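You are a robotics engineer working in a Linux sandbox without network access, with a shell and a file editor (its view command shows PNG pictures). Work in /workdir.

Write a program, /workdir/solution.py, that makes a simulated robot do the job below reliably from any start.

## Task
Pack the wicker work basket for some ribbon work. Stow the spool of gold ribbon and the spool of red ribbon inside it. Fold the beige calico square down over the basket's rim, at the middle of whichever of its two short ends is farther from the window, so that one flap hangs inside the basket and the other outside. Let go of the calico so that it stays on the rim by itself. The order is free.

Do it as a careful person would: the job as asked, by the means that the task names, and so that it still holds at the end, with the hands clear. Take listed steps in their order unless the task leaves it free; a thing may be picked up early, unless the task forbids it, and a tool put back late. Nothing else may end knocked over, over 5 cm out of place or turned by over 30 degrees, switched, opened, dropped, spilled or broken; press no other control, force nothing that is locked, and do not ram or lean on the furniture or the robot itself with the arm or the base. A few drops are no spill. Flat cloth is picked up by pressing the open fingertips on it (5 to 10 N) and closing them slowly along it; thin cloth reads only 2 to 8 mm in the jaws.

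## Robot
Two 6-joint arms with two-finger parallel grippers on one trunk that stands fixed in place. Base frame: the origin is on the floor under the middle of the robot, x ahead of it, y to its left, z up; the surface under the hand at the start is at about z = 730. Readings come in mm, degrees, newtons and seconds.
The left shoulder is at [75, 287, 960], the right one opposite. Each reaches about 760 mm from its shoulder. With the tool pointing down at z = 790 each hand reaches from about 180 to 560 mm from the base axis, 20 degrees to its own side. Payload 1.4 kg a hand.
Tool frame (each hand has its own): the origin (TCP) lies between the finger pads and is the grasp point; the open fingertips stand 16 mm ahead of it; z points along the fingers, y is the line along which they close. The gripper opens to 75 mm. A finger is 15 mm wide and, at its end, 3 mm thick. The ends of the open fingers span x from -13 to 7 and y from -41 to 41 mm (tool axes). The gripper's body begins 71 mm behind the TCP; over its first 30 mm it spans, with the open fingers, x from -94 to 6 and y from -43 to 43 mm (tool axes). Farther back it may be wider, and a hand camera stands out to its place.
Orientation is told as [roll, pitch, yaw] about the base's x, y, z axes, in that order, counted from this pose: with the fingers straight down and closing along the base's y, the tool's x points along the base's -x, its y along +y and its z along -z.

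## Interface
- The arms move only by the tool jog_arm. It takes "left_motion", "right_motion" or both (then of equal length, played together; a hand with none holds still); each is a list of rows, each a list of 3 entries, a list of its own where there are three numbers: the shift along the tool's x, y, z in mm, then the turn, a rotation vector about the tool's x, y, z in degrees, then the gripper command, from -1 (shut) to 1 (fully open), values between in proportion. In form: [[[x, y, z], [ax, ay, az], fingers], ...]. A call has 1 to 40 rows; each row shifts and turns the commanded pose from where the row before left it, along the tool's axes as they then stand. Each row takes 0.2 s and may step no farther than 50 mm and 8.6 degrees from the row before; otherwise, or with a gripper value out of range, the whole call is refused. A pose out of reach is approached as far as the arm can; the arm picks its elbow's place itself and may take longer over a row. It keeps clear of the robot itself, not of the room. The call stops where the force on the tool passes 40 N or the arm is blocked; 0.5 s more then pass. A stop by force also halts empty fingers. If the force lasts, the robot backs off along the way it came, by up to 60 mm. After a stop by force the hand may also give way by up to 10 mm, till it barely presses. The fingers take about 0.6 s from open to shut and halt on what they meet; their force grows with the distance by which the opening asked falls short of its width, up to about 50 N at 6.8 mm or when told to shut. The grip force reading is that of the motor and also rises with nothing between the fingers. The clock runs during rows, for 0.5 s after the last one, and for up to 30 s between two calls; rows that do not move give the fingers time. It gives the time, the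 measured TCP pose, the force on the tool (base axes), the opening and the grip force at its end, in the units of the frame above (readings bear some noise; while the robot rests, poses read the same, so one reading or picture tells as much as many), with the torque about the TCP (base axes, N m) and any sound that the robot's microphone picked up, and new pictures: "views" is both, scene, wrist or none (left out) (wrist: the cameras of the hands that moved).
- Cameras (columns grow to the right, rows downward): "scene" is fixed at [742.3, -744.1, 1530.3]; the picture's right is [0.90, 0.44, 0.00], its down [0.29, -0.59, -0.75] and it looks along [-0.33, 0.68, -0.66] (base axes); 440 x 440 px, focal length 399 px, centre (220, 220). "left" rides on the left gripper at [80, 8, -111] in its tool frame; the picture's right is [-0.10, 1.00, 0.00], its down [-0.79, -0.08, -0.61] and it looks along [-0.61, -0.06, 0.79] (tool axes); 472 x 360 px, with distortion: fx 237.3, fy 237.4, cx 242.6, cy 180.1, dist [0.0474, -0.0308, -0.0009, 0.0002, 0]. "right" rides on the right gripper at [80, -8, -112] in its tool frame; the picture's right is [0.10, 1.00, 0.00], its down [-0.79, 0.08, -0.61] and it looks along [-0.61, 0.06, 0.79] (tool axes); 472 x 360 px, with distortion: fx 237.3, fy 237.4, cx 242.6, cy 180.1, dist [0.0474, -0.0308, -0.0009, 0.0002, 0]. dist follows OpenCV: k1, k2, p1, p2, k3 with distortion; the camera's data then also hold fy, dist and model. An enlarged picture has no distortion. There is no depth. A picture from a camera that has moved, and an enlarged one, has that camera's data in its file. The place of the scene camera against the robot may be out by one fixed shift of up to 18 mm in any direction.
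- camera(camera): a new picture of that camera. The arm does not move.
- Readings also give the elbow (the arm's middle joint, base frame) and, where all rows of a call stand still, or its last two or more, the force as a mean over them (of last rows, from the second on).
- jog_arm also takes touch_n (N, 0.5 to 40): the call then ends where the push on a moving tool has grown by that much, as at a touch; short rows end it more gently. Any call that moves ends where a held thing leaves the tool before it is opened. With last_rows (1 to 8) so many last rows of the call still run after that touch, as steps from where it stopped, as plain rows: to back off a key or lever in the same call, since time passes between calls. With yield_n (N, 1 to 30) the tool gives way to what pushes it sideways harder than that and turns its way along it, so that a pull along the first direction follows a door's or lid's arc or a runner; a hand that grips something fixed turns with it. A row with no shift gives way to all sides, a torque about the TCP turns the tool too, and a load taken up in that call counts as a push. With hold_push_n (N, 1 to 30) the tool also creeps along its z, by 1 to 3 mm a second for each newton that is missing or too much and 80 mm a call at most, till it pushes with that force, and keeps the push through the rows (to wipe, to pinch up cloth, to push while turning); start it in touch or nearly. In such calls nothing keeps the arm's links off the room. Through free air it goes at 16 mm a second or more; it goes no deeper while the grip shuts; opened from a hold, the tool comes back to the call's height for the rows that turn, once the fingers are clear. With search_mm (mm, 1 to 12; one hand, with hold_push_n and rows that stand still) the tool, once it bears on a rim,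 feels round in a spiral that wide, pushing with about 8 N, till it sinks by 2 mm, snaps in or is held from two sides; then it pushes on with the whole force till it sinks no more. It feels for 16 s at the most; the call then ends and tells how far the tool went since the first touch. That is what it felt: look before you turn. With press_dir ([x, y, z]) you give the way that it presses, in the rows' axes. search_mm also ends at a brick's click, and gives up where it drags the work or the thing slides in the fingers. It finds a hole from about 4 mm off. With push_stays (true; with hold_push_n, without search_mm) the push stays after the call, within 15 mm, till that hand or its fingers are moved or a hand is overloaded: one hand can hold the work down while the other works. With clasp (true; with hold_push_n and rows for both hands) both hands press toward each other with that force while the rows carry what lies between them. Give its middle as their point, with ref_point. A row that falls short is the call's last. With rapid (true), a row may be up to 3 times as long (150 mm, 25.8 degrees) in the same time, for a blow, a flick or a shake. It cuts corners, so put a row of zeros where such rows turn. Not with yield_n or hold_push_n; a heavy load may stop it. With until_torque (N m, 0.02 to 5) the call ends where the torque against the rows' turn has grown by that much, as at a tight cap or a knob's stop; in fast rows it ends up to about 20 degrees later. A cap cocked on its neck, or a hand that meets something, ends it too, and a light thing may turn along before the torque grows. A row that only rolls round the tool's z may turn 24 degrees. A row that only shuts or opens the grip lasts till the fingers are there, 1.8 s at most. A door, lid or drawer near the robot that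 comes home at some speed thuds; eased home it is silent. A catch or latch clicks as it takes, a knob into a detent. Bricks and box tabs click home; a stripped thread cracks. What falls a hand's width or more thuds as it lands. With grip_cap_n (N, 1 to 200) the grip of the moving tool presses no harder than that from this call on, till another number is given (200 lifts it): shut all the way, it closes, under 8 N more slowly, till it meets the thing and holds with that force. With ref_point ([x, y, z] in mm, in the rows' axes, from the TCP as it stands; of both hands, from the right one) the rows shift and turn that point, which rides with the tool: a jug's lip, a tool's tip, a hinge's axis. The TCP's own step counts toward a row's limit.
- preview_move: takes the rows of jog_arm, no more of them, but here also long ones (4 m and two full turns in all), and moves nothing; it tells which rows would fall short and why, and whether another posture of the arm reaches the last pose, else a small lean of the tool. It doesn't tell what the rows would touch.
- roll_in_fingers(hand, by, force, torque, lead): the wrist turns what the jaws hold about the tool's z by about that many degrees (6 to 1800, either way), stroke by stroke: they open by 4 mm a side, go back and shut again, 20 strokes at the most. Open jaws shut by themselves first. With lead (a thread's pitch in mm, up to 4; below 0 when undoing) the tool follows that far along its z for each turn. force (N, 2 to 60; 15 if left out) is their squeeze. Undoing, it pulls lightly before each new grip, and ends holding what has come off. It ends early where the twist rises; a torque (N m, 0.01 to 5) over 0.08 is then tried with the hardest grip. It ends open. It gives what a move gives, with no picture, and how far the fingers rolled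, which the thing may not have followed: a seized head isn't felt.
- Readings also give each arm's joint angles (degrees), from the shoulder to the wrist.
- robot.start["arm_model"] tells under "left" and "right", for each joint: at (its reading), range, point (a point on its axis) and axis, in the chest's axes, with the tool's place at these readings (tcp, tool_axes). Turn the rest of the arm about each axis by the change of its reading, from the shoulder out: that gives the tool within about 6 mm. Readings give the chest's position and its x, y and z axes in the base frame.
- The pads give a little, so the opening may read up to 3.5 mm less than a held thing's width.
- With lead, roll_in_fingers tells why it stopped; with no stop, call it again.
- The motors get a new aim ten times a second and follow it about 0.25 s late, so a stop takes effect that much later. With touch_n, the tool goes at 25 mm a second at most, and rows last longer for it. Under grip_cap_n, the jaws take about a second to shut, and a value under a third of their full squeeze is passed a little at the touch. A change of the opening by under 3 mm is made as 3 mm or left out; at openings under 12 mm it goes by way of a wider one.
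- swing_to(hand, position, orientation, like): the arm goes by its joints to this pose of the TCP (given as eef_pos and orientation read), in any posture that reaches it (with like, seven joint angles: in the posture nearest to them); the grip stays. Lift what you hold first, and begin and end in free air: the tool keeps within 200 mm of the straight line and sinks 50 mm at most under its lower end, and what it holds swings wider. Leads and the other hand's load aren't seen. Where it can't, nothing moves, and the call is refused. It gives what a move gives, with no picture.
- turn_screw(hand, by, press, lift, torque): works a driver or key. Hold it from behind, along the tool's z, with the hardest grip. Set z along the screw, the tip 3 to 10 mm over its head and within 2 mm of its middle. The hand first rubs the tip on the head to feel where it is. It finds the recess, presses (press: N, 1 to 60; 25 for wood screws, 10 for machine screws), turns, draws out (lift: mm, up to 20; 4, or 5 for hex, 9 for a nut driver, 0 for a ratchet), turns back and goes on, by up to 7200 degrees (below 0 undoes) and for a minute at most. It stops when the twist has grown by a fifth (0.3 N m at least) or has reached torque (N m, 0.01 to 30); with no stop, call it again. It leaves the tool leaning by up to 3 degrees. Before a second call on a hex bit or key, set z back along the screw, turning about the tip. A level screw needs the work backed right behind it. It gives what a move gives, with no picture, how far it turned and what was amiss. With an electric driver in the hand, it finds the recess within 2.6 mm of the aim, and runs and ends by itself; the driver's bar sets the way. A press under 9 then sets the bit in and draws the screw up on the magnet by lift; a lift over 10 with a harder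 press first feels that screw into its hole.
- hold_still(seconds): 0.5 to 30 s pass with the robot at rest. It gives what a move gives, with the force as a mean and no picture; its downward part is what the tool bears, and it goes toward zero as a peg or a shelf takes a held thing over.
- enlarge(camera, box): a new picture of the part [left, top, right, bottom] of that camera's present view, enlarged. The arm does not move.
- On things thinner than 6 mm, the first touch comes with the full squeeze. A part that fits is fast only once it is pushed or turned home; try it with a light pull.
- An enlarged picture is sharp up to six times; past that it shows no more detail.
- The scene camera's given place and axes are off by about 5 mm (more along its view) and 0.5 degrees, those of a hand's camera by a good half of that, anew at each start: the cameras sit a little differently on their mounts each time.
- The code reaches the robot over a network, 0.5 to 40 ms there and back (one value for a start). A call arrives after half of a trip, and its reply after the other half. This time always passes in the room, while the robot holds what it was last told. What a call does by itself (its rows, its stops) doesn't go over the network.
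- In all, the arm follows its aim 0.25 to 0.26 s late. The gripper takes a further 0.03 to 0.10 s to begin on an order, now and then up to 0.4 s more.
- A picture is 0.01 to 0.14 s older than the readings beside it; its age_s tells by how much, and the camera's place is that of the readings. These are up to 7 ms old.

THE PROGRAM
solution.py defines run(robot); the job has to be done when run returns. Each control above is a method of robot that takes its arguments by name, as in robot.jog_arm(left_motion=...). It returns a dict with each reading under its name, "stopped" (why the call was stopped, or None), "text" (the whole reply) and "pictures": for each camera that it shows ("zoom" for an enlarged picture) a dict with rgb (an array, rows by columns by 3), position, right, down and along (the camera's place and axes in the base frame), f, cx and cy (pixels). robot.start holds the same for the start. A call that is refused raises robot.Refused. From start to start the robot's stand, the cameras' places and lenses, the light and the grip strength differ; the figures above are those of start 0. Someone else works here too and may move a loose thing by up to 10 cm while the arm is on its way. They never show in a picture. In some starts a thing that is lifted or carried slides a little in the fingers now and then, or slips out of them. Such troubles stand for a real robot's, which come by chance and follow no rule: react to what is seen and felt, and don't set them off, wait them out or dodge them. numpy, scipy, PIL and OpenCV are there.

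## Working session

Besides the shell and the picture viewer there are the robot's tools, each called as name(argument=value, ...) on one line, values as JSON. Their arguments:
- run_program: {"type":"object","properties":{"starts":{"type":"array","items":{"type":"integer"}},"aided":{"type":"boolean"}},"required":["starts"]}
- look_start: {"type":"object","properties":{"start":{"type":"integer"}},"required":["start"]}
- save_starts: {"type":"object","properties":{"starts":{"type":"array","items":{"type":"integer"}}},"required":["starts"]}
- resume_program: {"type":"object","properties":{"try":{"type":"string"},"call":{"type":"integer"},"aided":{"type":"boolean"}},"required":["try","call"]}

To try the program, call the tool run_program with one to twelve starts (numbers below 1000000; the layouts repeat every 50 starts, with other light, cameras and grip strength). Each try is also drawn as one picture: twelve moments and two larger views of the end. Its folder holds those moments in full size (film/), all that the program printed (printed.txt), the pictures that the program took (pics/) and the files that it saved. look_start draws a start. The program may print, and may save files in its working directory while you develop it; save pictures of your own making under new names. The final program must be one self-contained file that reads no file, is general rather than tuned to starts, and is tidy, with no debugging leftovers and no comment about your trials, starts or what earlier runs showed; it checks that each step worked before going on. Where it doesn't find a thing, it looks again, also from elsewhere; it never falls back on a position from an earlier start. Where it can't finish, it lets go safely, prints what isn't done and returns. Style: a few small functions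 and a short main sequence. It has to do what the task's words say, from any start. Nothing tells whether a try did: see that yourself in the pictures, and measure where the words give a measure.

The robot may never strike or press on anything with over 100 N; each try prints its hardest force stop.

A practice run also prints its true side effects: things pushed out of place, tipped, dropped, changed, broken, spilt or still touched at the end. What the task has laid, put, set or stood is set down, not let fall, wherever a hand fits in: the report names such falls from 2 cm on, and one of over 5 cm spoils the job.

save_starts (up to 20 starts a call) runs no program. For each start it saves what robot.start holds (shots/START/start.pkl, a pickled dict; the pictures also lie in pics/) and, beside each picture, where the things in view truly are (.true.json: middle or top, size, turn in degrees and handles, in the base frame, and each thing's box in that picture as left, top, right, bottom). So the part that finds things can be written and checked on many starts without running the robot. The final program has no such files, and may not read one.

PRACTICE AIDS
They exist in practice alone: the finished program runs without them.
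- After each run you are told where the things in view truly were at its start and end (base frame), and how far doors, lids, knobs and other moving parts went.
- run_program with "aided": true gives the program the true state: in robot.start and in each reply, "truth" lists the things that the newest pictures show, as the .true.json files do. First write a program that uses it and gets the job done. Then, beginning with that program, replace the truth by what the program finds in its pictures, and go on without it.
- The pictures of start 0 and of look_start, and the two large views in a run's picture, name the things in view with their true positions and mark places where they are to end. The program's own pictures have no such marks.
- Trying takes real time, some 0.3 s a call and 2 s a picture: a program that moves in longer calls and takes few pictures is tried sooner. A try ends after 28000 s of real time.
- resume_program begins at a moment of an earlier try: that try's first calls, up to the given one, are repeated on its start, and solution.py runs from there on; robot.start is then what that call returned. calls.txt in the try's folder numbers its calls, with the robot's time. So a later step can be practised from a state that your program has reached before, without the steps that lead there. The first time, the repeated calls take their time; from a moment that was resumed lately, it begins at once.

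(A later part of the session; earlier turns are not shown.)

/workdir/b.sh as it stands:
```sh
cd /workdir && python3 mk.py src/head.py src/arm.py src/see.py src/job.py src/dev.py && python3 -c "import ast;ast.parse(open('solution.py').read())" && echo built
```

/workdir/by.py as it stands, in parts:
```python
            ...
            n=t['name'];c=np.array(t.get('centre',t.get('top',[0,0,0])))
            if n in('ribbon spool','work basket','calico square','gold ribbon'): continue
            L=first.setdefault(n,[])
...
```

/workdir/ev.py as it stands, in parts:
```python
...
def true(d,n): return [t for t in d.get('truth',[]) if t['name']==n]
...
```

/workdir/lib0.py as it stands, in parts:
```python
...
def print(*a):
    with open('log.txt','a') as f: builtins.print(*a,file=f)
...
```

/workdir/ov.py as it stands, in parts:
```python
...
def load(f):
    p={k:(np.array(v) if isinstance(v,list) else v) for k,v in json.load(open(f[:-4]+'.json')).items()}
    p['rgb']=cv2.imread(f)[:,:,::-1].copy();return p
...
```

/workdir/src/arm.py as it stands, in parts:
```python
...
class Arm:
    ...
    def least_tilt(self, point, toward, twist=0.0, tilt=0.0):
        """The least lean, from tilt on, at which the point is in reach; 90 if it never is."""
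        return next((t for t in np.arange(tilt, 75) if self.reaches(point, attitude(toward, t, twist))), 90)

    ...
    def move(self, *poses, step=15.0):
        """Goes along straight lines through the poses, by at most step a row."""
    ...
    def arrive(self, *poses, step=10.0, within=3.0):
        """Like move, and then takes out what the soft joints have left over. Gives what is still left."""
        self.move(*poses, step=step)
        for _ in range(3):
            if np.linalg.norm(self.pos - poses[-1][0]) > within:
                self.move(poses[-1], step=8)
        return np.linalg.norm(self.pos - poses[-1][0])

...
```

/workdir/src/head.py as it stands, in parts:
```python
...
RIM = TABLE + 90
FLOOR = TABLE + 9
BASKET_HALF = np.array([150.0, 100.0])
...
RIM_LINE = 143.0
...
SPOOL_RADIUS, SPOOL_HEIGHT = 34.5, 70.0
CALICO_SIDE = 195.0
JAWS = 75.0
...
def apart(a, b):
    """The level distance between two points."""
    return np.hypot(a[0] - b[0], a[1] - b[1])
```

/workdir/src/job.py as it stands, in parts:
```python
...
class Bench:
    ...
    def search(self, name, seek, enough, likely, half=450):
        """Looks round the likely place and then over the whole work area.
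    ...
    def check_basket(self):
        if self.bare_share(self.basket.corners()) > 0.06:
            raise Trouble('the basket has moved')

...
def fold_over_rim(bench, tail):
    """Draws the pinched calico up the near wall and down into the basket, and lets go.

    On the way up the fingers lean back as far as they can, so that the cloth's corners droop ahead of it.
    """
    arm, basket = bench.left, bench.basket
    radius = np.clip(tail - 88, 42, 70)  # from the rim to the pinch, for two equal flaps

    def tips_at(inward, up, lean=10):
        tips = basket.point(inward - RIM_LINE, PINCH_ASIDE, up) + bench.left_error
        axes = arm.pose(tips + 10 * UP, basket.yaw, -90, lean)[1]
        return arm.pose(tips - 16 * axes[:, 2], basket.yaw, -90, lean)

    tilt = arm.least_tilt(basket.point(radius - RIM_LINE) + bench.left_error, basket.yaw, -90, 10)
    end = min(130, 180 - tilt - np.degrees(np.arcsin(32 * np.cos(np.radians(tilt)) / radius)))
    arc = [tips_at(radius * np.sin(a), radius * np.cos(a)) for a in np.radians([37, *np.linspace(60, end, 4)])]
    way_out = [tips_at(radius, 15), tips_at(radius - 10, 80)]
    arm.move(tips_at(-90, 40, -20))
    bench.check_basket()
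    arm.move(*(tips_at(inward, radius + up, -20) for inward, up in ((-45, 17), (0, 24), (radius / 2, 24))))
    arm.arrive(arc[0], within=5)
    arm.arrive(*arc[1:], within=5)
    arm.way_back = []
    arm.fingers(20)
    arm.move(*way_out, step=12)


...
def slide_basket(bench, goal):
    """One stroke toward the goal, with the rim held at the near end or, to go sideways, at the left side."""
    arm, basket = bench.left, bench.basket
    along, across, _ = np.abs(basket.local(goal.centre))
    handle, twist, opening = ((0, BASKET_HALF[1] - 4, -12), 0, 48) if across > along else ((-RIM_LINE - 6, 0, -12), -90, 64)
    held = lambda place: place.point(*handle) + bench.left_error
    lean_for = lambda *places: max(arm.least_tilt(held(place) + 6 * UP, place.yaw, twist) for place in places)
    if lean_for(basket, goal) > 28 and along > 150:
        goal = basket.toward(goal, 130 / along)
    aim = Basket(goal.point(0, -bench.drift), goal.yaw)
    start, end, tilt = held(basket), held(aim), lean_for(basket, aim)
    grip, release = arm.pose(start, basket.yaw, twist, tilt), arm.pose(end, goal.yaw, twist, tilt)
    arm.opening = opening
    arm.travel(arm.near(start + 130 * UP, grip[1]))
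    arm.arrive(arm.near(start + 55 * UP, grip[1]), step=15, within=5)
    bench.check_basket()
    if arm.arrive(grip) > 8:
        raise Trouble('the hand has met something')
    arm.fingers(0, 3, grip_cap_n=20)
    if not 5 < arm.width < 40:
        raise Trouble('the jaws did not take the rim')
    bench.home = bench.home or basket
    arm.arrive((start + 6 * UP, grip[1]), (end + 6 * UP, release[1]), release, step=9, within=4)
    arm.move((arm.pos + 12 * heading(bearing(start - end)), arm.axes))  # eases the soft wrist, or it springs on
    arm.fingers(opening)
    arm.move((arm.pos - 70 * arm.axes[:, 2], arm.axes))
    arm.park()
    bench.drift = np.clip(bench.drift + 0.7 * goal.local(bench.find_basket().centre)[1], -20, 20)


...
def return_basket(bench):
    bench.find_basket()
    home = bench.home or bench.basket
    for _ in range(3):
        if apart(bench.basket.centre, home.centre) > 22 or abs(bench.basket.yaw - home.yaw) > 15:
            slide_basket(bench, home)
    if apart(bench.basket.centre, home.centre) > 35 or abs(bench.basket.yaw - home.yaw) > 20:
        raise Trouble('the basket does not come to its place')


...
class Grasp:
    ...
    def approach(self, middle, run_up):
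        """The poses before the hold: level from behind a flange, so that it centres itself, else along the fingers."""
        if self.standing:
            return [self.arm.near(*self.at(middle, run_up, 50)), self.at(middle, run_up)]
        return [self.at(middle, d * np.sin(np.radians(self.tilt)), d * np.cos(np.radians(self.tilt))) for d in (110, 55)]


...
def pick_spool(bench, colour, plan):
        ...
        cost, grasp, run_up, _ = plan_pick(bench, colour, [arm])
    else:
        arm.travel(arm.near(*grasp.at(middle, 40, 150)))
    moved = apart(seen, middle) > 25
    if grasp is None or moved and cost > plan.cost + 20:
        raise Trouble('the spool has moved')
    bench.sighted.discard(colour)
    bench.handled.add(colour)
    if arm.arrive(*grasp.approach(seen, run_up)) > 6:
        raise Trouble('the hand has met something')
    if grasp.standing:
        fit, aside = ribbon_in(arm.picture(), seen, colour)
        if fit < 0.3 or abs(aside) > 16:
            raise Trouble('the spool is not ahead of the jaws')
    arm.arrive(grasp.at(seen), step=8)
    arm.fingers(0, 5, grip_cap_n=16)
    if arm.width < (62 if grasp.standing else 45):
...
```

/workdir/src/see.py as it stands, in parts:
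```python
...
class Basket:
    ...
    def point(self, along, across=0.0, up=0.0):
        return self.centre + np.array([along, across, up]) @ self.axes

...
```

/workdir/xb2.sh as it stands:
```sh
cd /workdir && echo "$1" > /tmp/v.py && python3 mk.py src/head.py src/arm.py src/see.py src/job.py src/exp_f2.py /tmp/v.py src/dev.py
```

```bash
cd /workdir && grep -n "basket_in\|place_for\|slide_basket\|TROUBLE" runs/031_start50/log.txt | grep -v "pic \|travel" | cut -c1-200 | tail -62
```

```text
106:      = basket_in [] [0.75, [465.1, 79.2, 820.0], (465, 79, 'yaw', 1.8)]
108:      = basket_in [] [0.802, [466.4, 77.5, 820.0], (466, 77, 'yaw', 1.1)]
109:      = place_for_packing ['gold'] (466, 77, 'yaw', 1.1)
130:TROUBLE DROPPED on purpose
187:      = basket_in [] [0.702, [465.6, 82.8, 820.0], (465, 82, 'yaw', 1.2)]
189:      = basket_in [] [0.786, [467.5, 80.2, 820.0], (467, 80, 'yaw', 1.7)]
195:      = basket_in [] [0.723, [466.1, 81.1, 820.0], (466, 81, 'yaw', 1.1)]
197:      = basket_in [] [0.779, [467.4, 80.6, 820.0], (467, 80, 'yaw', 1.5)]
198:      = place_for_packing ['red'] (467, 80, 'yaw', 1.5)
212:TROUBLE the hand has met something
220:      = basket_in [] [0.707, [466.6, 82.1, 820.0], (466, 82, 'yaw', 1.7)]
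222:      = basket_in [] [0.783, [467.5, 80.8, 820.0], (467, 80, 'yaw', 1.9)]
223:      = place_for_packing ['red'] (467, 80, 'yaw', 1.9)
265:      = basket_in [] [0.678, [462.3, 84.6, 820.0], (462, 84, 'yaw', 7.4)]
267:      = basket_in [] [0.755, [464.1, 83.1, 820.0], (464, 83, 'yaw', 7.9)]
269:178 move<arrive<slide_basket<return_basket l t 256.3 n 5 [324.7, 59.4, 867.7] [24.2, -0.8, -82.2] F [-0.2, 0.3, 2.5] w 63.9 0.1 q [55, 21, 0, 109, 37, 111, -29]  
270:179 move<arrive<slide_basket<return_basket l t 257.0 n 1 [323.3, 62.6, 862.7] [24.2, 0.2, -82.2] F [0.0, -0.1, 0.8] w 63.9 0.0 q [55, 21, 0, 110, 36, 111, -29]  
273:181 move<arrive<slide_basket<return_basket l t 258.8 n 6 [323.2, 63.4, 808.4] [24.1, 0.3, -81.9] F [0.7, -2.2, 1.2] w 63.9 0.0 q [55, 28, 0, 114, 25, 111, -28]  
274:182 fingers<slide_basket<return_basket<attempt l t 262.4 n 3 [323.9, 64.2, 808.0] [24.6, 0.8, -82.6] F [0.3, 1.0, 1.5] w 16.2 16.7 q [55, 28, 0, 115, 25, 112, -29]  
275:183 move<arrive<slide_basket<return_basket l t 268.7 n 29 [539.7, 58.4, 804.5] [19.3, 0.2, -88.2] F [-1.0, -1.0, 2.8] w 14.7 18.6 q [34, 60, 0, 57, 46, 101, -55]  
276:184 move<arrive<slide_basket<return_basket l t 269.9 n 3 [558.7, 50.9, 802.4] [23.2, -0.8, -89.0] F [-4.6, 2.6, 2.0] w 14.7 18.6 q [33, 61, 0, 55, 42, 102, -57]  
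277:185 move<arrive<slide_basket<return_basket l t 270.6 n 1 [559.6, 51.2, 802.4] [23.3, -0.7, -89.0] F [-7.7, 5.1, 0.6] w 15.0 20.9 q [33, 62, 0, 55, 42, 102, -57]  
278:186 move<arrive<slide_basket<return_basket l t 271.4 n 1 [560.5, 53.6, 802.8] [23.6, -0.4, -88.8] F [-0.5, -1.8, -0.6] w 15.0 20.2 q [33, 61, 0, 55, 42, 103, -57]  
279:187 move<slide_basket<return_basket<attempt l t 272.1 n 1 [557.8, 53.8, 802.2] [25.3, -0.2, -88.8] F [10.0, -7.3, -1.5] w 14.7 18.9 q [34, 59, 0, 60, 38, 104, -57]  
280:188 fingers<slide_basket<return_basket<attempt l t 273.5 n 2 [565.8, 57.1, 807.4] [28.1, 0.8, -87.7] F [4.7, -3.5, -1.0] w 63.9 0.0 q [34, 59, 0, 60, 37, 106, -57]  
281:189 move<slide_basket<return_basket<attempt l t 275.0 n 5 [537.2, 53.7, 871.7] [29.4, 0.8, -87.8] F [8.1, -5.7, 0.4] w 63.9 0.1 q [36, 48, 0, 66, 41, 108, -55]  
282:190 move<park<slide_basket<return_basket l t 276.2 n 3 [534.7, 55.5, 922.5] [28.3, 1.6, -87.8] F [0.3, 1.4, -3.8] w 63.9 0.1 q [36, 47, 0, 56, 54, 108, -55]  
285:      = basket_in [] [0.723, [698.6, 82.6, 820.0], (698, 82, 'yaw', 2.0)]
287:      = basket_in [] [0.765, [699.7, 80.3, 820.0], (699, 80, 'yaw', 2.4)]
289:195 move<arrive<slide_basket<return_basket l t 286.1 n 6 [706.5, 175.8, 867.1] [-0.1, -55.5, 2.4] F [0.1, 0.4, 2.4] w 48.0 0.1 q [13, 58, 0, 59, 8, 102, 9]  
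290:196 move<arrive<slide_basket<return_basket l t 286.8 n 1 [701.9, 176.5, 859.6] [0.0, -54.7, 2.4] F [2.5, 0.3, 1.2] w 48.0 0.1 q [13, 57, 0, 60, 7, 103, 9]  
293:198 move<arrive<slide_basket<return_basket l t 288.6 n 6 [701.4, 175.2, 829.1] [-0.1, -54.9, 2.5] F [2.9, -0.5, 11.0] w 48.0 0.0 q [13, 60, 0, 63, 2, 103, 9]  
294:199 move<arrive<slide_basket<return_basket l t 289.8 n 3 [713.8, 172.6, 837.9] [-2.4, -59.1, 4.3] F [-6.1, 1.5, 13.3] w 48.0 0.1 q [13, 60, 0, 63, -2, 103, 9]  
295:200 move<arrive<slide_basket<return_basket l t 291.3 n 5 [713.3, 173.3, 836.6] [-2.1, -58.8, 4.1] F [-9.1, 2.1, 17.9] w 48.0 0.0 q [13, 60, 0, 63, -2, 102, 9]  
296:201 move<arrive<slide_basket<return_basket l t 292.6 n 4 [712.5, 173.3, 835.6] [-2.0, -58.5, 3.9] F [-4.6, 1.2, 22.7] w 48.0 0.0 q [13, 60, 0, 63, -2, 102, 9]  
297:TROUBLE the hand has met something
302:      = basket_in [] [0.736, [712.4, 77.8, 820.0], (712, 77, 'yaw', 1.9)]
304:      = basket_in [] [0.77, [712.6, 76.5, 820.0], (712, 76, 'yaw', 1.6)]
306:208 move<arrive<slide_basket<return_basket l t 305.4 n 6 [712.6, 173.1, 858.2] [0.6, -54.4, 1.1] F [1.9, -0.5, 0.8] w 48.0 0.1 q [13, 61, 0, 54, 11, 102, 8]  
309:210 move<arrive<slide_basket<return_basket l t 307.2 n 6 [718.5, 171.7, 832.0] [-0.2, -56.0, 1.7] F [-7.3, 3.1, 9.0] w 48.0 0.0 q [13, 64, 0, 55, 4, 102, 8]  
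310:211 move<arrive<slide_basket<return_basket l t 308.6 n 4 [718.6, 171.4, 831.1] [-0.1, -55.9, 1.5] F [-10.0, 2.1, 14.8] w 48.0 0.0 q [13, 64, 0, 55, 5, 102, 8]  
311:212 move<arrive<slide_basket<return_basket l t 309.7 n 3 [732.8, 167.8, 839.9] [-2.6, -60.0, 3.3] F [-14.9, 4.0, 17.0] w 48.0 0.1 q [13, 65, 0, 54, 0, 101, 8]  
312:213 move<arrive<slide_basket<return_basket l t 311.4 n 5 [731.6, 167.7, 838.7] [-2.7, -59.7, 3.4] F [-7.1, 2.1, 20.6] w 48.0 0.0 q [13, 65, 0, 54, 0, 101, 8]  
313:TROUBLE the hand has met something
318:      = basket_in [] [0.749, [728.4, 74.0, 820.0], (728, 73, 'yaw', 1.6)]
320:      = basket_in [] [0.78, [728.5, 72.7, 820.0], (728, 72, 'yaw', 1.3)]
322:220 move<arrive<slide_basket<return_basket l t 324.1 n 6 [575.3, 73.4, 861.9] [26.2, 0.2, -88.7] F [-11.8, 6.9, -0.1] w 63.9 0.0 q [31, 56, 0, 52, 48, 104, -59]  
325:222 move<arrive<slide_basket<return_basket l t 325.9 n 6 [589.9, 66.2, 813.9] [28.3, -0.5, -88.7] F [-0.2, 0.3, 1.0] w 63.9 0.0 q [31, 62, 0, 53, 39, 104, -60]  
326:223 move<arrive<slide_basket<return_basket l t 326.7 n 1 [587.3, 69.2, 807.1] [27.3, 0.2, -88.7] F [4.9, -4.3, 0.7] w 63.9 0.1 q [31, 63, 0, 53, 39, 104, -60]  
327:224 fingers<slide_basket<return_basket<attempt l t 330.3 n 3 [585.8, 70.4, 804.9] [26.6, 0.8, -89.8] F [5.7, -3.8, 0.8] w 17.1 16.7 q [31, 63, 0, 54, 40, 104, -61]  
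328:225 move<arrive<slide_basket<return_basket l t 332.5 n 8 [561.6, 48.8, 805.0] [26.3, 1.1, -87.2] F [0.0, 1.8, 1.8] w 14.1 16.5 q [35, 62, 0, 54, 41, 106, -55]  
329:226 move<arrive<slide_basket<return_basket l t 333.4 n 2 [556.5, 38.3, 805.1] [26.2, 0.9, -88.3] F [-11.3, 11.2, 0.8] w 14.4 17.4 q [36, 62, 0, 54, 42, 106, -55]  
330:227 move<arrive<slide_basket<return_basket l t 334.2 n 1 [557.5, 34.6, 805.6] [25.7, 0.0, -88.6] F [-9.0, 8.6, -0.2] w 14.7 19.3 q [36, 63, 0, 53, 42, 105, -55]  
331:228 move<arrive<slide_basket<return_basket l t 334.9 n 1 [558.4, 34.5, 805.9] [26.2, 0.0, -88.8] F [4.9, -2.0, 1.3] w 15.3 21.7 q [36, 62, 0, 54, 41, 105, -55]  
332:229 move<slide_basket<return_basket<attempt l t 335.7 n 1 [561.6, 37.4, 805.5] [26.1, -0.1, -89.3] F [1.9, -3.3, 2.4] w 15.6 23.5 q [35, 62, 0, 53, 41, 105, -56]  
333:230 fingers<slide_basket<return_basket<attempt l t 337.3 n 2 [560.1, 36.3, 805.9] [25.7, -0.2, -89.3] F [-1.0, -0.9, -0.7] w 63.9 0.2 q [35, 62, 0, 53, 42, 104, -56]  ["left hand out of reach, app
334:231 move<slide_basket<return_basket<attempt l t 338.9 n 5 [547.7, 29.8, 869.1] [25.8, -0.2, -89.6] F [8.6, -7.0, -0.2] w 63.9 0.2 q [37, 57, 0, 49, 51, 105, -55]  
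335:232 move<park<slide_basket<return_basket l t 340.2 n 4 [523.4, 42.5, 929.9] [25.6, -0.1, -89.6] F [0.3, 0.1, -0.5] w 63.9 0.0 q [37, 48, 0, 52, 58, 105, -54]  
338:      = basket_in [] [0.706, [698.6, 44.6, 820.0], (698, 44, 'yaw', 2.8)]
340:      = basket_in [] [0.737, [699.5, 43.5, 820.0], (699, 43, 'yaw', 3.2)]
342:      = basket_in [] [0.705, [699.2, 43.5, 820.0], (699, 43, 'yaw', 2.9)]
344:      = basket_in [] [0.735, [699.4, 43.5, 820.0], (699, 43, 'yaw', 3.0)]
```

View /workdir/runs/031_start50/film.png

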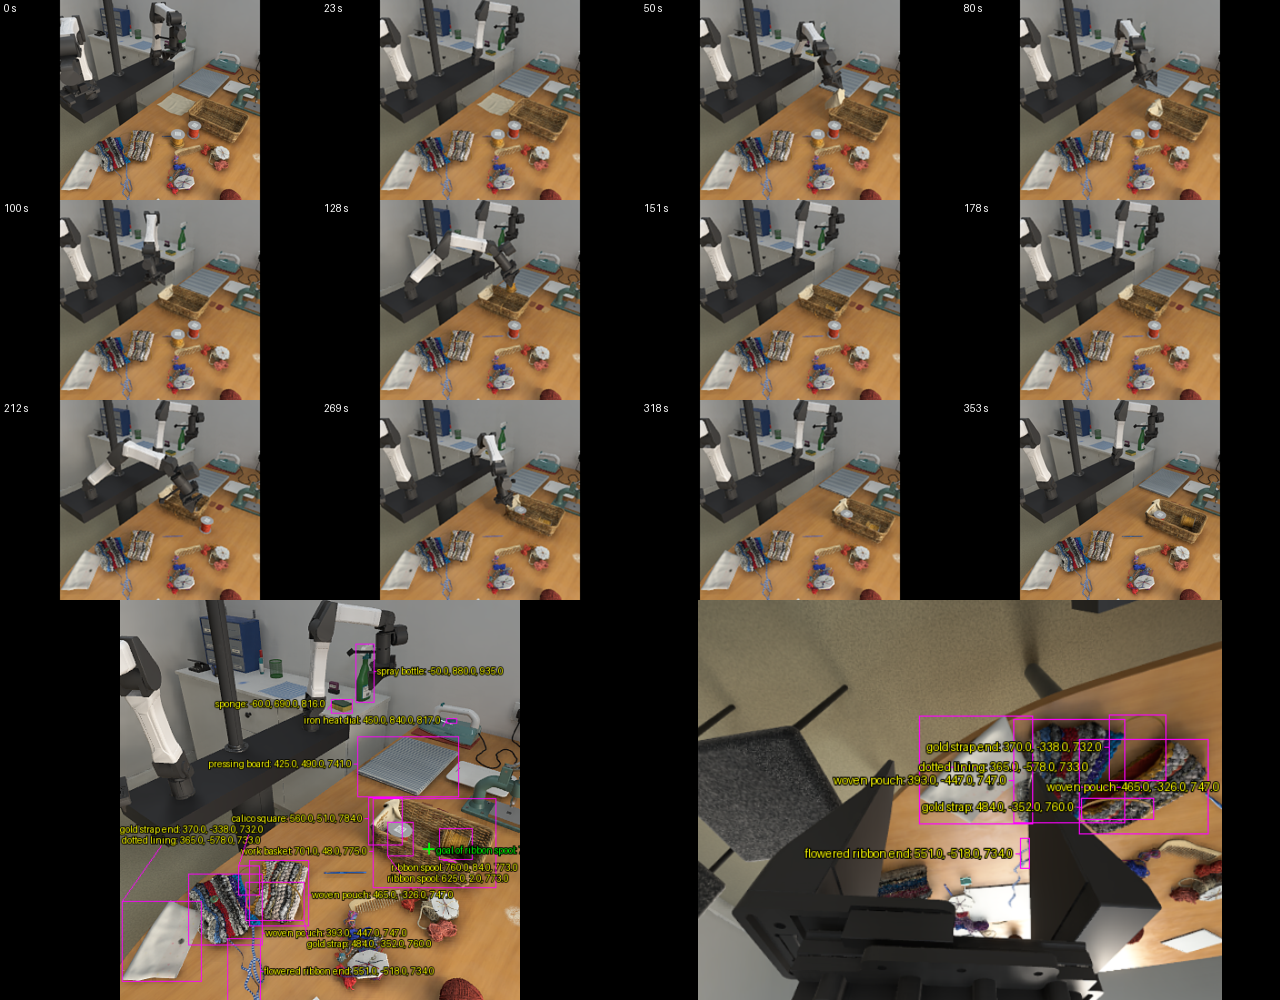

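```bash
cd /workdir && grep -H "fingers<slide_basket" runs/02[0-9]_*/log.txt runs/03*/log.txt | grep " n 3 " | python3 -c "
import sys,re,ast
for l in sys.stdin:
    m=re.search(r'runs/(\S+?)/.*?(bring|return)\w* l t \S+ n 3 (\[.*?\]) (\[.*?\]).* w (\S+)',l)
    if m:
        o=ast.literal_eval(m.group(4))
        if abs(o[2])<45 or abs(o[0])>27: print(m.group(1),m.group(2),m.group(3),o,m.group(5))
"; grep -l "hand has met" runs/02[3-9]_*/log.txt runs/03*/log.txt; cat sl.py | head -30; python3 sl.py 'runs/029_*'
```

```text
runs/025_start36/log.txt
runs/031_start50/log.txt
import sys,glob,re
for d in sorted(glob.glob(sys.argv[1]),key=lambda s:(s.split('_')[0],int(s.split('start')[-1]))):
    try:L=open(d+'/log.txt').read().split('\n')
    except: continue
    cur=None;out=[];goal=None;slid=False;n=0
    for l in L:
        m=re.search(r"= basket_in \[\] \[.*\((\-?\d+), (\-?\d+), 'yaw', (\-?[\d.]+)\)",l)
        if m:
            cur=(int(m[1]),int(m[2]),float(m[3]))
            if slid:
                n+=1
                if n==2: out.append(f'{frm}->{goal}=>{cur}');slid=False;goal='home'
        m=re.search(r"= place_for_packing .*\((\-?\d+), (\-?\d+), 'yaw', (\-?[\d.]+)\)",l)
        if m:
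            g=(int(m[1]),int(m[2]))
            goal=g if g!=cur[:2] else 'home'
        if re.match(r'\d+ fingers<slide_basket',l) and not slid: slid=True;n=0;frm=cur
    print(d.split('/')[-1],' | '.join(out).replace(' ',''))
029_start29 (657,163,0.2)->(439,163)=>(440,167,1.2)|(439,167,0.5)->home=>(659,169,3.1)
029_start37 (602,157,1.0)->(442,183)=>(446,204,2.5)|(446,205,2.7)->home=>(599,160,7.5)
029_start38 (708,120,-0.8)->(468,124)=>(475,120,-2.3)|(475,122,-1.9)->home=>(707,111,-5.3)
029_start39 (654,163,-1.0)->(454,166)=>(457,193,2.0)|(457,194,1.9)->home=>(663,145,4.4)
029_start40 (660,67,0.6)->(440,79)=>(441,84,1.7)|(441,84,1.7)->home=>(665,68,1.0)
029_start41 (604,169,-0.0)->(485,198)=>(485,216,2.9)|(485,215,3.1)->home=>(600,186,8.2)
029_start42 (699,111,-0.0)->(462,123)=>(468,126,5.1)|(457,126,7.1)->home=>(690,126,2.7)
029_start43 (652,161,-1.3)->(633,191)=>(632,199,-3.7)|(631,199,-4.0)->home=>(649,162,-4.6)
```

```bash
cd /workdir && grep -H "fingers<slide_basket" runs/02[0-9]_*/log.txt runs/03*/log.txt | python3 -c "
import sys,re,ast
for l in sys.stdin:
    m=re.search(r'runs/(\S+?)/.*? l t \S+ n (\d+) (\[.*?\]) (\[.*?\]).* w (\S+)',l)
    if m and m.group(2)=='3':
        o=ast.literal_eval(m.group(4))
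        if abs(o[2])<45 or abs(o[0])>27: print(m.group(1),m.group(3),o,m.group(5))
"; python3 sl.py 'runs/02[4-6]_*';python3 sl.py 'runs/03*'
```

```text
020_start21 [615.6, 255.8, 806.1] [-1.6, -24.3, 0.0] 10.1
020_start21 [616.6, 295.8, 806.5] [-1.3, -24.4, -0.5] 10.5
020_start22 [509.6, 195.7, 805.3] [-0.6, -2.0, -6.9] 10.7
020_start3 [616.5, 257.3, 816.3] [-2.5, -25.5, 1.3] 10.5
020_start3 [612.8, 296.0, 811.5] [-3.3, -24.3, -1.5] 9.8
020_start3 [618.0, 274.9, 806.9] [-4.6, -25.3, -1.2] 8.6
020_start3 [619.9, 279.4, 808.3] [-3.8, -25.4, -1.7] 9.4
023_start25 [647.1, 231.5, 805.2] [-0.5, -36.9, 2.6] 9.3
023_start27 [609.4, 250.1, 811.5] [-3.4, -22.7, 1.2] 10.1
023_start27 [606.2, 285.9, 807.4] [-1.7, -22.3, -2.5] 11.5
024_start19 [436.7, 275.0, 805.7] [-1.6, 0.4, 2.3] 11.5
029_start43 [665.2, 250.0, 810.6] [-3.5, -36.1, 1.8] 10.6
029_start43 [647.9, 290.6, 813.8] [-2.7, -35.6, -1.4] 10.6
024_start19 (662,123,-0.1)->(442,153)=>(445,183,3.4)|(445,183,3.4)->(442,153)=>(448,154,2.7)|(448,154,3.1)->home=>(658,123,6.2)
024_start23 (652,160,-0.2)->(453,160)=>(446,174,-0.0)|(446,174,0.0)->home=>(653,158,2.6)
024_start29 (658,163,0.5)->(438,163)=>(437,178,1.0)|(437,178,0.7)->home=>(662,164,3.1)
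024_start30 (652,111,1.6)->(452,138)=>(452,157,1.1)|(443,156,3.8)->home=>(652,114,8.2)
024_start31 (658,62,-0.1)->(439,92)=>(443,95,0.0)|(445,100,2.5)->home=>(654,65,-1.4)
024_start32 (587,153,-1.6)->(495,186)=>(487,173,-6.5)|(487,173,-5.3)->home=>(574,155,-4.9)
025_start33 (707,109,0.2)->(468,124)=>(472,120,1.2)
025_start34 (659,157,1.5)->(440,153)=>(438,166,-3.5)
025_start35 (660,118,0.2)->(439,149)=>(438,178,3.8)
025_start36 (649,61,-0.7)->(451,93)=>(460,89,-4.3)
026_start33 (708,109,0.0)->(468,124)=>(474,121,1.4)
026_start34 (660,156,1.1)->(440,153)=>(434,164,-2.3)
026_start35 (659,118,0.4)->(439,149)=>(442,177,3.7)
026_start36 (648,61,-0.8)->(450,92)=>(461,88,-4.3)
030_start44 (607,164,-1.2)->(489,196)=>(491,200,-0.0)|(491,200,0.5)->home=>(605,175,2.6)
030_start45 (712,115,0.9)->(471,141)=>(483,133,-1.0)|(483,132,-1.0)->home=>(712,124,1.4)
030_start46 (657,164,-0.8)->(439,162)=>(453,182,4.7)|(453,181,6.3)->home=>(662,171,7.2)
030_start47 (657,157,-0.5)->(438,173)=>(429,190,0.8)|(429,189,1.3)->home=>(658,161,4.5)
031_start47 (657,157,-0.5)->(438,189)=>(426,210,1.3)|(426,210,1.2)->home=>(661,163,3.4)
031_start48 (661,171,0.0)->(440,179)=>(447,191,-0.0)|(448,190,-0.1)->home=>(662,172,3.3)
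031_start49 (648,166,-0.4)->(511,197)=>(504,210,0.9)|(505,210,0.9)->home=>(636,175,4.5)
031_start50 (703,53,1.4)->(464,81)=>(466,77,1.1)|(464,83,7.9)->home=>(699,80,2.4)|(728,72,1.3)->home=>(699,43,3.2)
```

```bash
cd /workdir && python3 - <<'EOF'
s=open('src/job.py').read()
s=s.replace("""    handle, twist, opening = ((0, BASKET_HALF[1] - 4, -12), 0, 48) if across > along else ((-RIM_LINE - 6, 0, -12), -90, 64)
""","""    by_side = across > along and arm.least_tilt(basket.point(0, BASKET_HALF[1]), basket.yaw) < 40
    handle, twist, opening = ((0, BASKET_HALF[1] - 4, -12), 0, 48) if by_side else ((-RIM_LINE - 6, 0, -12), -90, 64)
""")
s=s.replace("if apart(bench.basket.centre, home.centre) > 22 or","if apart(bench.basket.centre, home.centre) > 27 or")
s=s.replace("if arm.arrive(*grasp.approach(seen, run_up)) > 6:","if arm.arrive(*grasp.approach(seen, run_up)) > 8:")
open('src/job.py','w').write(s)
import json,glob
for f in glob.glob('shots/4[4-9]/pics/*.true.json'):
    d=json.load(open(f))
    items=d if isinstance(d,list) else d.get('things',d)
    for t in items:
        if 'gold ribbon' in str(t) or ('spool' in str(t) and '44' in f and 'scene' in f): print(f,t)
EOF
ls runs/030_start44/film runs/030_start44/pics | head -40
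```

```text
shots/46/pics/000_scene.true.json {'name': 'gold ribbon', 'centre': [477.0, -108.0, 731.0], 'corners': [[564.0, -57.0, 732.0], [564.0, -57.0, 732.0], [422.0, -99.0, 731.0], [444.0, -164.0, 731.0]], 'top_z': 736.0, 'box': [161, 305, 207, 339]}
shots/46/pics/000_right.true.json {'name': 'gold ribbon', 'centre': [477.0, -108.0, 731.0], 'corners': [[564.0, -57.0, 732.0], [564.0, -57.0, 732.0], [422.0, -99.0, 731.0], [444.0, -164.0, 731.0]], 'top_z': 736.0, 'box': [365, 153, 416, 207]}
shots/46/pics/000_left.true.json {'name': 'gold ribbon', 'centre': [477.0, -108.0, 731.0], 'corners': [[564.0, -57.0, 732.0], [564.0, -57.0, 732.0], [422.0, -99.0, 731.0], [444.0, -164.0, 731.0]], 'top_z': 736.0, 'box': [83, 153, 148, 203]}
shots/48/pics/000_scene.true.json {'name': 'gold ribbon', 'centre': [477.0, -108.0, 731.0], 'corners': [[564.0, -57.0, 732.0], [564.0, -57.0, 732.0], [422.0, -99.0, 731.0], [444.0, -164.0, 731.0]], 'top_z': 736.0, 'box': [200, 287, 241, 315]}
shots/48/pics/000_right.true.json {'name': 'gold ribbon', 'centre': [477.0, -108.0, 731.0], 'corners': [[564.0, -57.0, 732.0], [564.0, -57.0, 732.0], [422.0, -99.0, 731.0], [444.0, -164.0, 731.0]], 'top_z': 736.0, 'box': [351, 162, 399, 215]}
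shots/48/pics/000_left.true.json {'name': 'gold ribbon', 'centre': [477.0, -108.0, 731.0], 'corners': [[564.0, -57.0, 732.0], [564.0, -57.0, 732.0], [422.0, -99.0, 731.0], [444.0, -164.0, 731.0]], 'top_z': 736.0, 'box': [73, 150, 146, 199]}
shots/44/pics/000_scene.true.json {'name': 'ribbon spool', 'centre': [506.0, -93.0, 765.0], 'size': [69.0, 69.0, 70.0], 'yaw': 32.0, 'tilt': 0, 'foot_top_z': [730.0, 800.0], 'box': [251, 322, 294, 379]}
shots/44/pics/000_scene.true.json {'name': 'ribbon spool', 'centre': [540.0, 15.0, 765.0], 'size': [69.0, 69.0, 70.0], 'yaw': -90.0, 'tilt': 0, 'foot_top_z': [730.0, 800.0], 'box': [271, 278, 310, 330]}
shots/44/pics/000_scene.true.json {'name': 'gold ribbon', 'centre': [427.0, -108.0, 731.0], 'corners': [[514.0, -57.0, 732.0], [514.0, -57.0, 732.0], [372.0, -99.0, 731.0], [394.0, -164.0, 731.0]], 'top_z': 736.0, 'box': [192, 344, 254, 397]}
shots/44/pics/000_right.true.json {'name': 'gold ribbon', 'centre': [427.0, -108.0, 731.0], 'corners': [[514.0, -57.0, 732.0], [514.0, -57.0, 732.0], [372.0, -99.0, 731.0], [394.0, -164.0, 731.0]], 'top_z': 736.0, 'box': [370, 140, 424, 198]}
shots/44/pics/000_left.true.json {'name': 'gold ribbon', 'centre': [427.0, -108.0, 731.0], 'corners': [[514.0, -57.0, 732.0], [514.0, -57.0, 732.0], [372.0, -99.0, 731.0], [394.0, -164.0, 731.0]], 'top_z': 736.0, 'box': [72, 125, 151, 189]}
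shots/47/pics/000_scene.true.json {'name': 'gold ribbon', 'centre': [477.0, -108.0, 731.0], 'corners': [[564.0, -57.0, 732.0], [564.0, -57.0, 732.0], [422.0, -99.0, 731.0], [444.0, -164.0, 731.0]], 'top_z': 736.0, 'box': [143, 198, 184, 248]}
shots/47/pics/000_right.true.json {'name': 'gold ribbon', 'centre': [477.0, -108.0, 731.0], 'corners': [[564.0, -57.0, 732.0], [564.0, -57.0, 732.0], [422.0, -99.0, 731.0], [444.0, -164.0, 731.0]], 'top_z': 736.0, 'box': [380, 144, 434, 194]}
shots/47/pics/000_left.true.json {'name': 'gold ribbon', 'centre': [477.0, -108.0, 731.0], 'corners': [[564.0, -57.0, 732.0], [564.0, -57.0, 732.0], [422.0, -99.0, 731.0], [444.0, -164.0, 731.0]], 'top_z': 736.0, 'box': [81, 142, 146, 186]}
runs/030_start44/film:
00_0s.png
01_16s.png
02_39s.png
03_51s.png
04_64s.png
05_87s.png
06_104s.png
07_124s.png
08_141s.png
09_157s.png
10_187s.png
11_206s.png

runs/030_start44/pics:
000_left.json
000_left.png
000_right.json
000_right.png
000_scene.json
000_scene.png
003_zoom.json
003_zoom.png
004_zoom.json
004_zoom.png
005_zoom.json
005_zoom.png
009_zoom.json
009_zoom.png
011_zoom.json
011_zoom.png
015_zoom.json
015_zoom.png
016_zoom.json
016_zoom.png
017_zoom.json
017_zoom.png
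018_zoom.json
018_zoom.png
019_zoom.json
```

```bash
cd /workdir && cp -r src src_031 && python3 - <<'EOF'
s=open('src/job.py').read()
s=s.replace("""    bench.check_basket()
    arm.arrive(above(0, 25), step=12)
""","""    if colour in LOOSE_ENDS:
        arm.move(above(0, RIM - FLOOR + LOOSE_ENDS[colour] - 30), above(5, 112), step=18)
    bench.check_basket()
    arm.arrive(above(0, 25), step=12)
""")
open('src/job.py','w').write(s)
s=open('src/head.py').read()
s=s.replace("CALICO_SIDE =","LOOSE_ENDS = {'gold': 220.0}  # the length of ribbon that trails from a spool\nCALICO_SIDE =")
open('src/head.py','w').write(s)
EOF
bash b.sh
```

```text
built
```

run_program(starts=[50,51,52,53,54,55], aided=true)

```text
start 50: the program ran to its end; ended at 378 s after 261 calls; force stops 1, the hardest at 40 N; side effects: none; picture: runs/032_start50/film.png
truly, at the start (base frame, mm): ribbon spool middle [606.0, -193.0, 765.0], turned 32.0 degrees; work basket middle [705.0, 60.0, 775.0], turned 0.0 degrees; ribbon spool middle [640.0, -85.0, 765.0], turned -90.0 degrees; calico square middle [410.0, 101.0, 731.0], its own corners [[304.0, 201.0, 731.0], [306.0, 7.0, 732.0], [503.0, 8.0, 733.0], [501.0, 201.0, 732.0]], 100% lying open; woven pouch middle [393.0, -447.0, 747.0]; dotted lining middle [365.0, -578.0, 733.0], its own corners [[267.0, -512.0, 733.0], [368.0, -690.0, 734.0], [453.0, -621.0, 736.0], [373.0, -489.0, 746.0]], 100% lying open; gold strap end middle [370.0, -338.0, 732.0]; gold strap middle [484.0, -352.0, 760.0]; woven pouch middle [465.0, -326.0, 748.0]; flowered ribbon end middle [551.0, -518.0, 734.0]; leather tag middle [605.0, 244.0, 731.0], turned -82.0 degrees
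truly, at the end (base frame, mm): ribbon spool middle [768.0, 97.0, 774.0], turned 78.0 degrees; work basket middle [701.0, 62.0, 775.0], turned 1.0 degrees; ribbon spool middle [644.0, 31.0, 773.0], turned -83.0 degrees; calico square middle [578.0, 78.0, 783.0], its own corners [[587.0, 176.0, 761.0], [557.0, -2.0, 747.0], [612.0, 2.0, 742.0], [614.0, 105.0, 741.0]], 34% lying open; dotted lining middle [365.0, -578.0, 733.0], its own corners [[267.0, -512.0, 733.0], [368.0, -690.0, 734.0], [453.0, -621.0, 736.0], [373.0, -489.0, 746.0]], 100% lying open; woven pouch middle [393.0, -447.0, 747.0]; sponge middle [-60.0, 690.0, 816.0]; pressing board middle [425.0, 490.0, 741.0], turned -90.0 degrees; gold strap end middle [370.0, -338.0, 732.0]; gold strap middle [484.0, -352.0, 760.0]; spray bottle middle [-50.0, 880.0, 935.0], turned -90.0 degrees; woven pouch middle [465.0, -326.0, 747.0]; iron heat dial middle [450.0, 840.0, 817.0], turned to 0.0 degrees (shut 0.0, open 270.0); flowered ribbon end middle [551.0, -518.0, 734.0]
truly, parts that move: iron heat dial turns from 0 (shut) to 270 (open) degrees: 0 at the start, 0 to 0 on the way, 0 at the end; eyelet press ram slides from 0 (shut) to 22 (open) mm: -0 at the start, -0 to -0 on the way, -0 at the end
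done: calico on the rim
done: gold spool in the basket
done: red spool in the basket
done: basket back in its place

start 51: the program ran to its end; ended at 221 s after 155 calls; force stops 0; side effects: none; picture: runs/032_start51/film.png
truly, at the start (base frame, mm): ribbon spool middle [556.0, -143.0, 765.0], turned 32.0 degrees; work basket middle [655.0, 110.0, 775.0], turned 0.0 degrees; ribbon spool middle [590.0, -35.0, 765.0], turned -90.0 degrees; calico square middle [360.0, 151.0, 731.0], its own corners [[254.0, 251.0, 731.0], [256.0, 57.0, 732.0], [453.0, 58.0, 733.0], [451.0, 251.0, 732.0]], 100% lying open; woven pouch middle [343.0, -397.0, 747.0]; dotted lining middle [315.0, -528.0, 733.0], its own corners [[217.0, -462.0, 733.0], [318.0, -640.0, 734.0], [403.0, -571.0, 736.0], [323.0, -439.0, 746.0]], 100% lying open; gold strap end middle [320.0, -288.0, 732.0]; gold strap middle [434.0, -302.0, 760.0]; woven pouch middle [415.0, -276.0, 748.0]; flowered ribbon end middle [501.0, -467.0, 734.0]; flowered ribbon middle [564.0, -483.0, 734.0]; leather tag middle [555.0, 294.0, 731.0], turned -82.0 degrees; leather tag middle [607.0, 290.0, 731.0], turned -91.0 degrees; gold ribbon middle [477.0, -158.0, 731.0]
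truly, at the end (base frame, mm): ribbon spool middle [670.0, 82.0, 773.0], turned 73.0 degrees; work basket middle [654.0, 101.0, 775.0], turned 2.0 degrees; ribbon spool middle [590.0, 133.0, 773.0], turned -57.0 degrees; calico square middle [512.0, 107.0, 783.0], its own corners [[510.0, 207.0, 732.0], [461.0, 37.0, 731.0], [519.0, 101.0, 793.0], [559.0, 175.0, 738.0]], 24% lying open; dotted lining middle [315.0, -528.0, 733.0], its own corners [[217.0, -462.0, 733.0], [318.0, -640.0, 734.0], [403.0, -571.0, 736.0], [323.0, -439.0, 746.0]], 100% lying open; pressing board middle [375.0, 540.0, 741.0], turned -90.0 degrees; woven pouch middle [343.0, -397.0, 747.0]; gold strap end middle [321.0, -288.0, 732.0]; sponge middle [-110.0, 740.0, 816.0]; gold strap middle [434.0, -302.0, 760.0]; woven pouch middle [415.0, -276.0, 747.0]; iron heat dial middle [400.0, 890.0, 817.0], turned to 0.0 degrees (shut 0.0, open 270.0)
truly, parts that move: iron heat dial turns from 0 (shut) to 270 (open) degrees: 0 at the start, 0 to 0 on the way, 0 at the end; eyelet press lever turns from 0 (shut) to 40 (open) degrees: -0 at the start, -0 to -0 on the way, -0 at the end
done: calico on the rim
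done: gold spool in the basket
done: red spool in the basket
done: basket back in its place

start 52: the program ran to its end; ended at 237 s after 167 calls; force stops 0; side effects: none; picture: runs/032_start52/film.png
truly, at the start (base frame, mm): ribbon spool middle [556.0, -193.0, 765.0], turned 32.0 degrees; work basket middle [655.0, 60.0, 775.0], turned 0.0 degrees; ribbon spool middle [590.0, -85.0, 765.0], turned -90.0 degrees; calico square middle [360.0, 101.0, 731.0], its own corners [[254.0, 201.0, 731.0], [256.0, 7.0, 732.0], [453.0, 8.0, 733.0], [451.0, 201.0, 732.0]], 100% lying open; woven pouch middle [343.0, -447.0, 747.0]; dotted lining middle [315.0, -578.0, 733.0], its own corners [[217.0, -512.0, 733.0], [318.0, -690.0, 734.0], [403.0, -621.0, 736.0], [323.0, -489.0, 746.0]], 100% lying open; gold strap end middle [320.0, -338.0, 732.0]; gold strap middle [434.0, -352.0, 760.0]; woven pouch middle [415.0, -326.0, 748.0]; flowered ribbon end middle [501.0, -518.0, 734.0]; leather tag middle [555.0, 244.0, 731.0], turned -82.0 degrees; flowered ribbon middle [564.0, -533.0, 734.0]; leather tag middle [607.0, 240.0, 731.0], turned -91.0 degrees; gold ribbon middle [477.0, -208.0, 731.0]; pressing board middle [375.0, 490.0, 741.0], turned -90.0 degrees
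truly, at the end (base frame, mm): ribbon spool middle [661.0, 98.0, 773.0], turned 81.0 degrees; work basket middle [637.0, 60.0, 775.0], turned -4.0 degrees; ribbon spool middle [584.0, 43.0, 773.0], turned -46.0 degrees; calico square middle [496.0, 70.0, 784.0], its own corners [[468.0, 107.0, 731.0], [475.0, 4.0, 731.0], [532.0, -7.0, 750.0], [514.0, 142.0, 773.0]], 24% lying open; dotted lining middle [315.0, -578.0, 733.0], its own corners [[217.0, -512.0, 733.0], [318.0, -690.0, 734.0], [403.0, -621.0, 736.0], [323.0, -489.0, 746.0]], 100% lying open; woven pouch middle [343.0, -447.0, 747.0]; pressing board middle [375.0, 490.0, 741.0], turned -90.0 degrees; gold strap end middle [320.0, -338.0, 732.0]; gold strap middle [434.0, -352.0, 760.0]; flowered ribbon end middle [501.0, -518.0, 734.0]; woven pouch middle [415.0, -326.0, 747.0]
truly, parts that move: eyelet press lever turns from 0 (shut) to 40 (open) degrees: -0 at the start, -0 to -0 on the way, -0 at the end
done: calico on the rim
done: gold spool in the basket
done: red spool in the basket
done: basket back in its place

start 53: the program ran to its end; ended at 210 s after 151 calls; force stops 0; side effects: none; picture: runs/032_start53/film.png
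truly, at the start (base frame, mm): ribbon spool middle [506.0, -93.0, 765.0], turned 32.0 degrees; work basket middle [605.0, 160.0, 775.0], turned 0.0 degrees; ribbon spool middle [540.0, 15.0, 765.0], turned -90.0 degrees; calico square middle [310.0, 201.0, 731.0], its own corners [[204.0, 301.0, 731.0], [206.0, 107.0, 732.0], [403.0, 108.0, 733.0], [401.0, 301.0, 732.0]], 100% lying open; woven pouch middle [293.0, -347.0, 747.0]; dotted lining middle [265.0, -478.0, 733.0], its own corners [[167.0, -412.0, 733.0], [268.0, -590.0, 734.0], [353.0, -521.0, 736.0], [273.0, -389.0, 746.0]], 100% lying open; gold strap middle [384.0, -252.0, 760.0]; flowered ribbon end middle [451.0, -418.0, 734.0]; gold strap end middle [270.0, -238.0, 732.0]; woven pouch middle [365.0, -226.0, 748.0]; flowered ribbon middle [514.0, -433.0, 734.0]; binder clip arm middle [534.0, -584.0, 741.0], turned to -0.0 degrees (shut 0.0, open 34.0); leather tag middle [505.0, 344.0, 731.0], turned -82.0 degrees; binder clip middle [537.0, -584.0, 735.0], turned -98.0 degrees; crochet hook middle [460.0, -66.0, 732.0], turned -90.0 degrees; gold ribbon middle [427.0, -108.0, 731.0]
truly, at the end (base frame, mm): ribbon spool middle [653.0, 130.0, 774.0], turned 73.0 degrees; work basket middle [601.0, 149.0, 775.0], turned -2.0 degrees; ribbon spool middle [538.0, 134.0, 773.0], turned -64.0 degrees; calico square middle [452.0, 180.0, 780.0], its own corners [[452.0, 281.0, 731.0], [395.0, 99.0, 733.0], [465.0, 208.0, 814.0], [499.0, 233.0, 751.0]], 31% lying open; dotted lining middle [265.0, -478.0, 733.0], its own corners [[167.0, -412.0, 733.0], [268.0, -590.0, 734.0], [353.0, -521.0, 736.0], [273.0, -389.0, 746.0]], 100% lying open; pressing board middle [325.0, 590.0, 741.0], turned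 -90.0 degrees; woven pouch middle [293.0, -347.0, 747.0]; flowered ribbon end middle [451.0, -417.0, 734.0]; gold strap end middle [270.0, -238.0, 732.0]; gold strap middle [384.0, -252.0, 760.0]; binder clip arm middle [534.0, -584.0, 741.0], turned to -0.0 degrees (shut 0.0, open 34.0); flowered ribbon middle [514.0, -433.0, 734.0]; binder clip middle [537.0, -584.0, 735.0], turned -98.0 degrees; woven pouch middle [365.0, -226.0, 747.0]; leather tag middle [505.0, 344.0, 731.0], turned -82.0 degrees; unfinished pouch middle [507.0, -740.0, 742.0]
truly, parts that move: binder clip arm turns from 0 (shut) to 34 (open) degrees: -0 at the start, -0 to -0 on the way, -0 at the end; eyelet press lever turns from 0 (shut) to 40 (open) degrees: -0 at the start, -0 to -0 on the way, -0 at the end
done: calico on the rim
done: gold spool in the basket
done: red spool in the basket
done: basket back in its place

start 54: the program ran to its end; ended at 256 s after 171 calls; force stops 0; side effects: none; picture: runs/032_start54/film.png
truly, at the start (base frame, mm): ribbon spool middle [606.0, -143.0, 765.0], turned 32.0 degrees; work basket middle [705.0, 110.0, 775.0], turned 0.0 degrees; ribbon spool middle [640.0, -35.0, 765.0], turned -90.0 degrees; calico square middle [410.0, 151.0, 731.0], its own corners [[304.0, 251.0, 731.0], [306.0, 57.0, 732.0], [503.0, 58.0, 733.0], [501.0, 251.0, 732.0]], 100% lying open; woven pouch middle [393.0, -397.0, 747.0]; dotted lining middle [365.0, -528.0, 733.0], its own corners [[267.0, -462.0, 733.0], [368.0, -640.0, 734.0], [453.0, -571.0, 736.0], [373.0, -439.0, 746.0]], 100% lying open; gold strap end middle [370.0, -288.0, 732.0]; gold strap middle [484.0, -302.0, 760.0]; woven pouch middle [465.0, -276.0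, 748.0]; flowered ribbon end middle [551.0, -468.0, 734.0]; leather tag middle [605.0, 294.0, 731.0], turned -82.0 degrees; flowered ribbon middle [614.0, -483.0, 734.0]
truly, at the end (base frame, mm): ribbon spool middle [712.0, 98.0, 773.0], turned 67.0 degrees; work basket middle [704.0, 120.0, 775.0], turned -1.0 degrees; ribbon spool middle [643.0, 117.0, 772.0], turned -94.0 degrees; calico square middle [573.0, 127.0, 778.0], its own corners [[562.0, 219.0, 734.0], [551.0, 36.0, 742.0], [627.0, 46.0, 740.0], [641.0, 200.0, 756.0]], 36% lying open; dotted lining middle [365.0, -528.0, 733.0], its own corners [[267.0, -462.0, 733.0], [368.0, -640.0, 734.0], [453.0, -571.0, 736.0], [373.0, -439.0, 746.0]], 100% lying open; pressing board middle [425.0, 540.0, 741.0], turned -90.0 degrees; woven pouch middle [393.0, -397.0, 747.0]; gold strap end middle [370.0, -288.0, 732.0]
done: calico on the rim
done: gold spool in the basket
done: red spool in the basket
done: basket back in its place

start 55: the program ran to its end; ended at 219 s after 156 calls; force stops 0; side effects: none; picture: runs/032_start55/film.png
truly, at the start (base frame, mm): ribbon spool middle [556.0, -93.0, 765.0], turned 32.0 degrees; work basket middle [655.0, 160.0, 775.0], turned 0.0 degrees; ribbon spool middle [590.0, 15.0, 765.0], turned -90.0 degrees; calico square middle [360.0, 201.0, 731.0], its own corners [[254.0, 301.0, 731.0], [256.0, 107.0, 732.0], [453.0, 108.0, 733.0], [451.0, 301.0, 732.0]], 100% lying open; woven pouch middle [343.0, -347.0, 747.0]; dotted lining middle [315.0, -478.0, 733.0], its own corners [[217.0, -412.0, 733.0], [318.0, -590.0, 734.0], [403.0, -521.0, 736.0], [323.0, -389.0, 746.0]], 100% lying open; gold strap end middle [320.0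, -238.0, 732.0]; gold strap middle [434.0, -252.0, 760.0]; flowered ribbon end middle [501.0, -418.0, 734.0]; woven pouch middle [415.0, -226.0, 748.0]; flowered ribbon middle [564.0, -433.0, 734.0]; leather tag middle [555.0, 344.0, 731.0], turned -82.0 degrees; crochet hook middle [510.0, -66.0, 732.0], turned -90.0 degrees; gold ribbon middle [477.0, -108.0, 731.0]
truly, at the end (base frame, mm): ribbon spool middle [668.0, 121.0, 773.0], turned 71.0 degrees; work basket middle [658.0, 151.0, 775.0], turned 3.0 degrees; ribbon spool middle [593.0, 178.0, 773.0], turned -73.0 degrees; calico square middle [516.0, 163.0, 782.0], its own corners [[517.0, 224.0, 731.0], [495.0, 76.0, 731.0], [525.0, 159.0, 774.0], [530.0, 201.0, 739.0]], 25% lying open; dotted lining middle [315.0, -478.0, 733.0], its own corners [[217.0, -412.0, 733.0], [318.0, -590.0, 734.0], [403.0, -521.0, 736.0], [323.0, -389.0, 746.0]], 100% lying open; pressing board middle [375.0, 590.0, 741.0], turned -90.0 degrees; woven pouch middle [343.0, -347.0, 747.0]; gold strap end middle [320.0, -238.0, 732.0]; flowered ribbon end middle [501.0, -418.0, 734.0]; sponge middle [-110.0, 790.0, 816.0]
done: calico on the rim
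done: gold spool in the basket
done: red spool in the basket
done: basket back in its place
```

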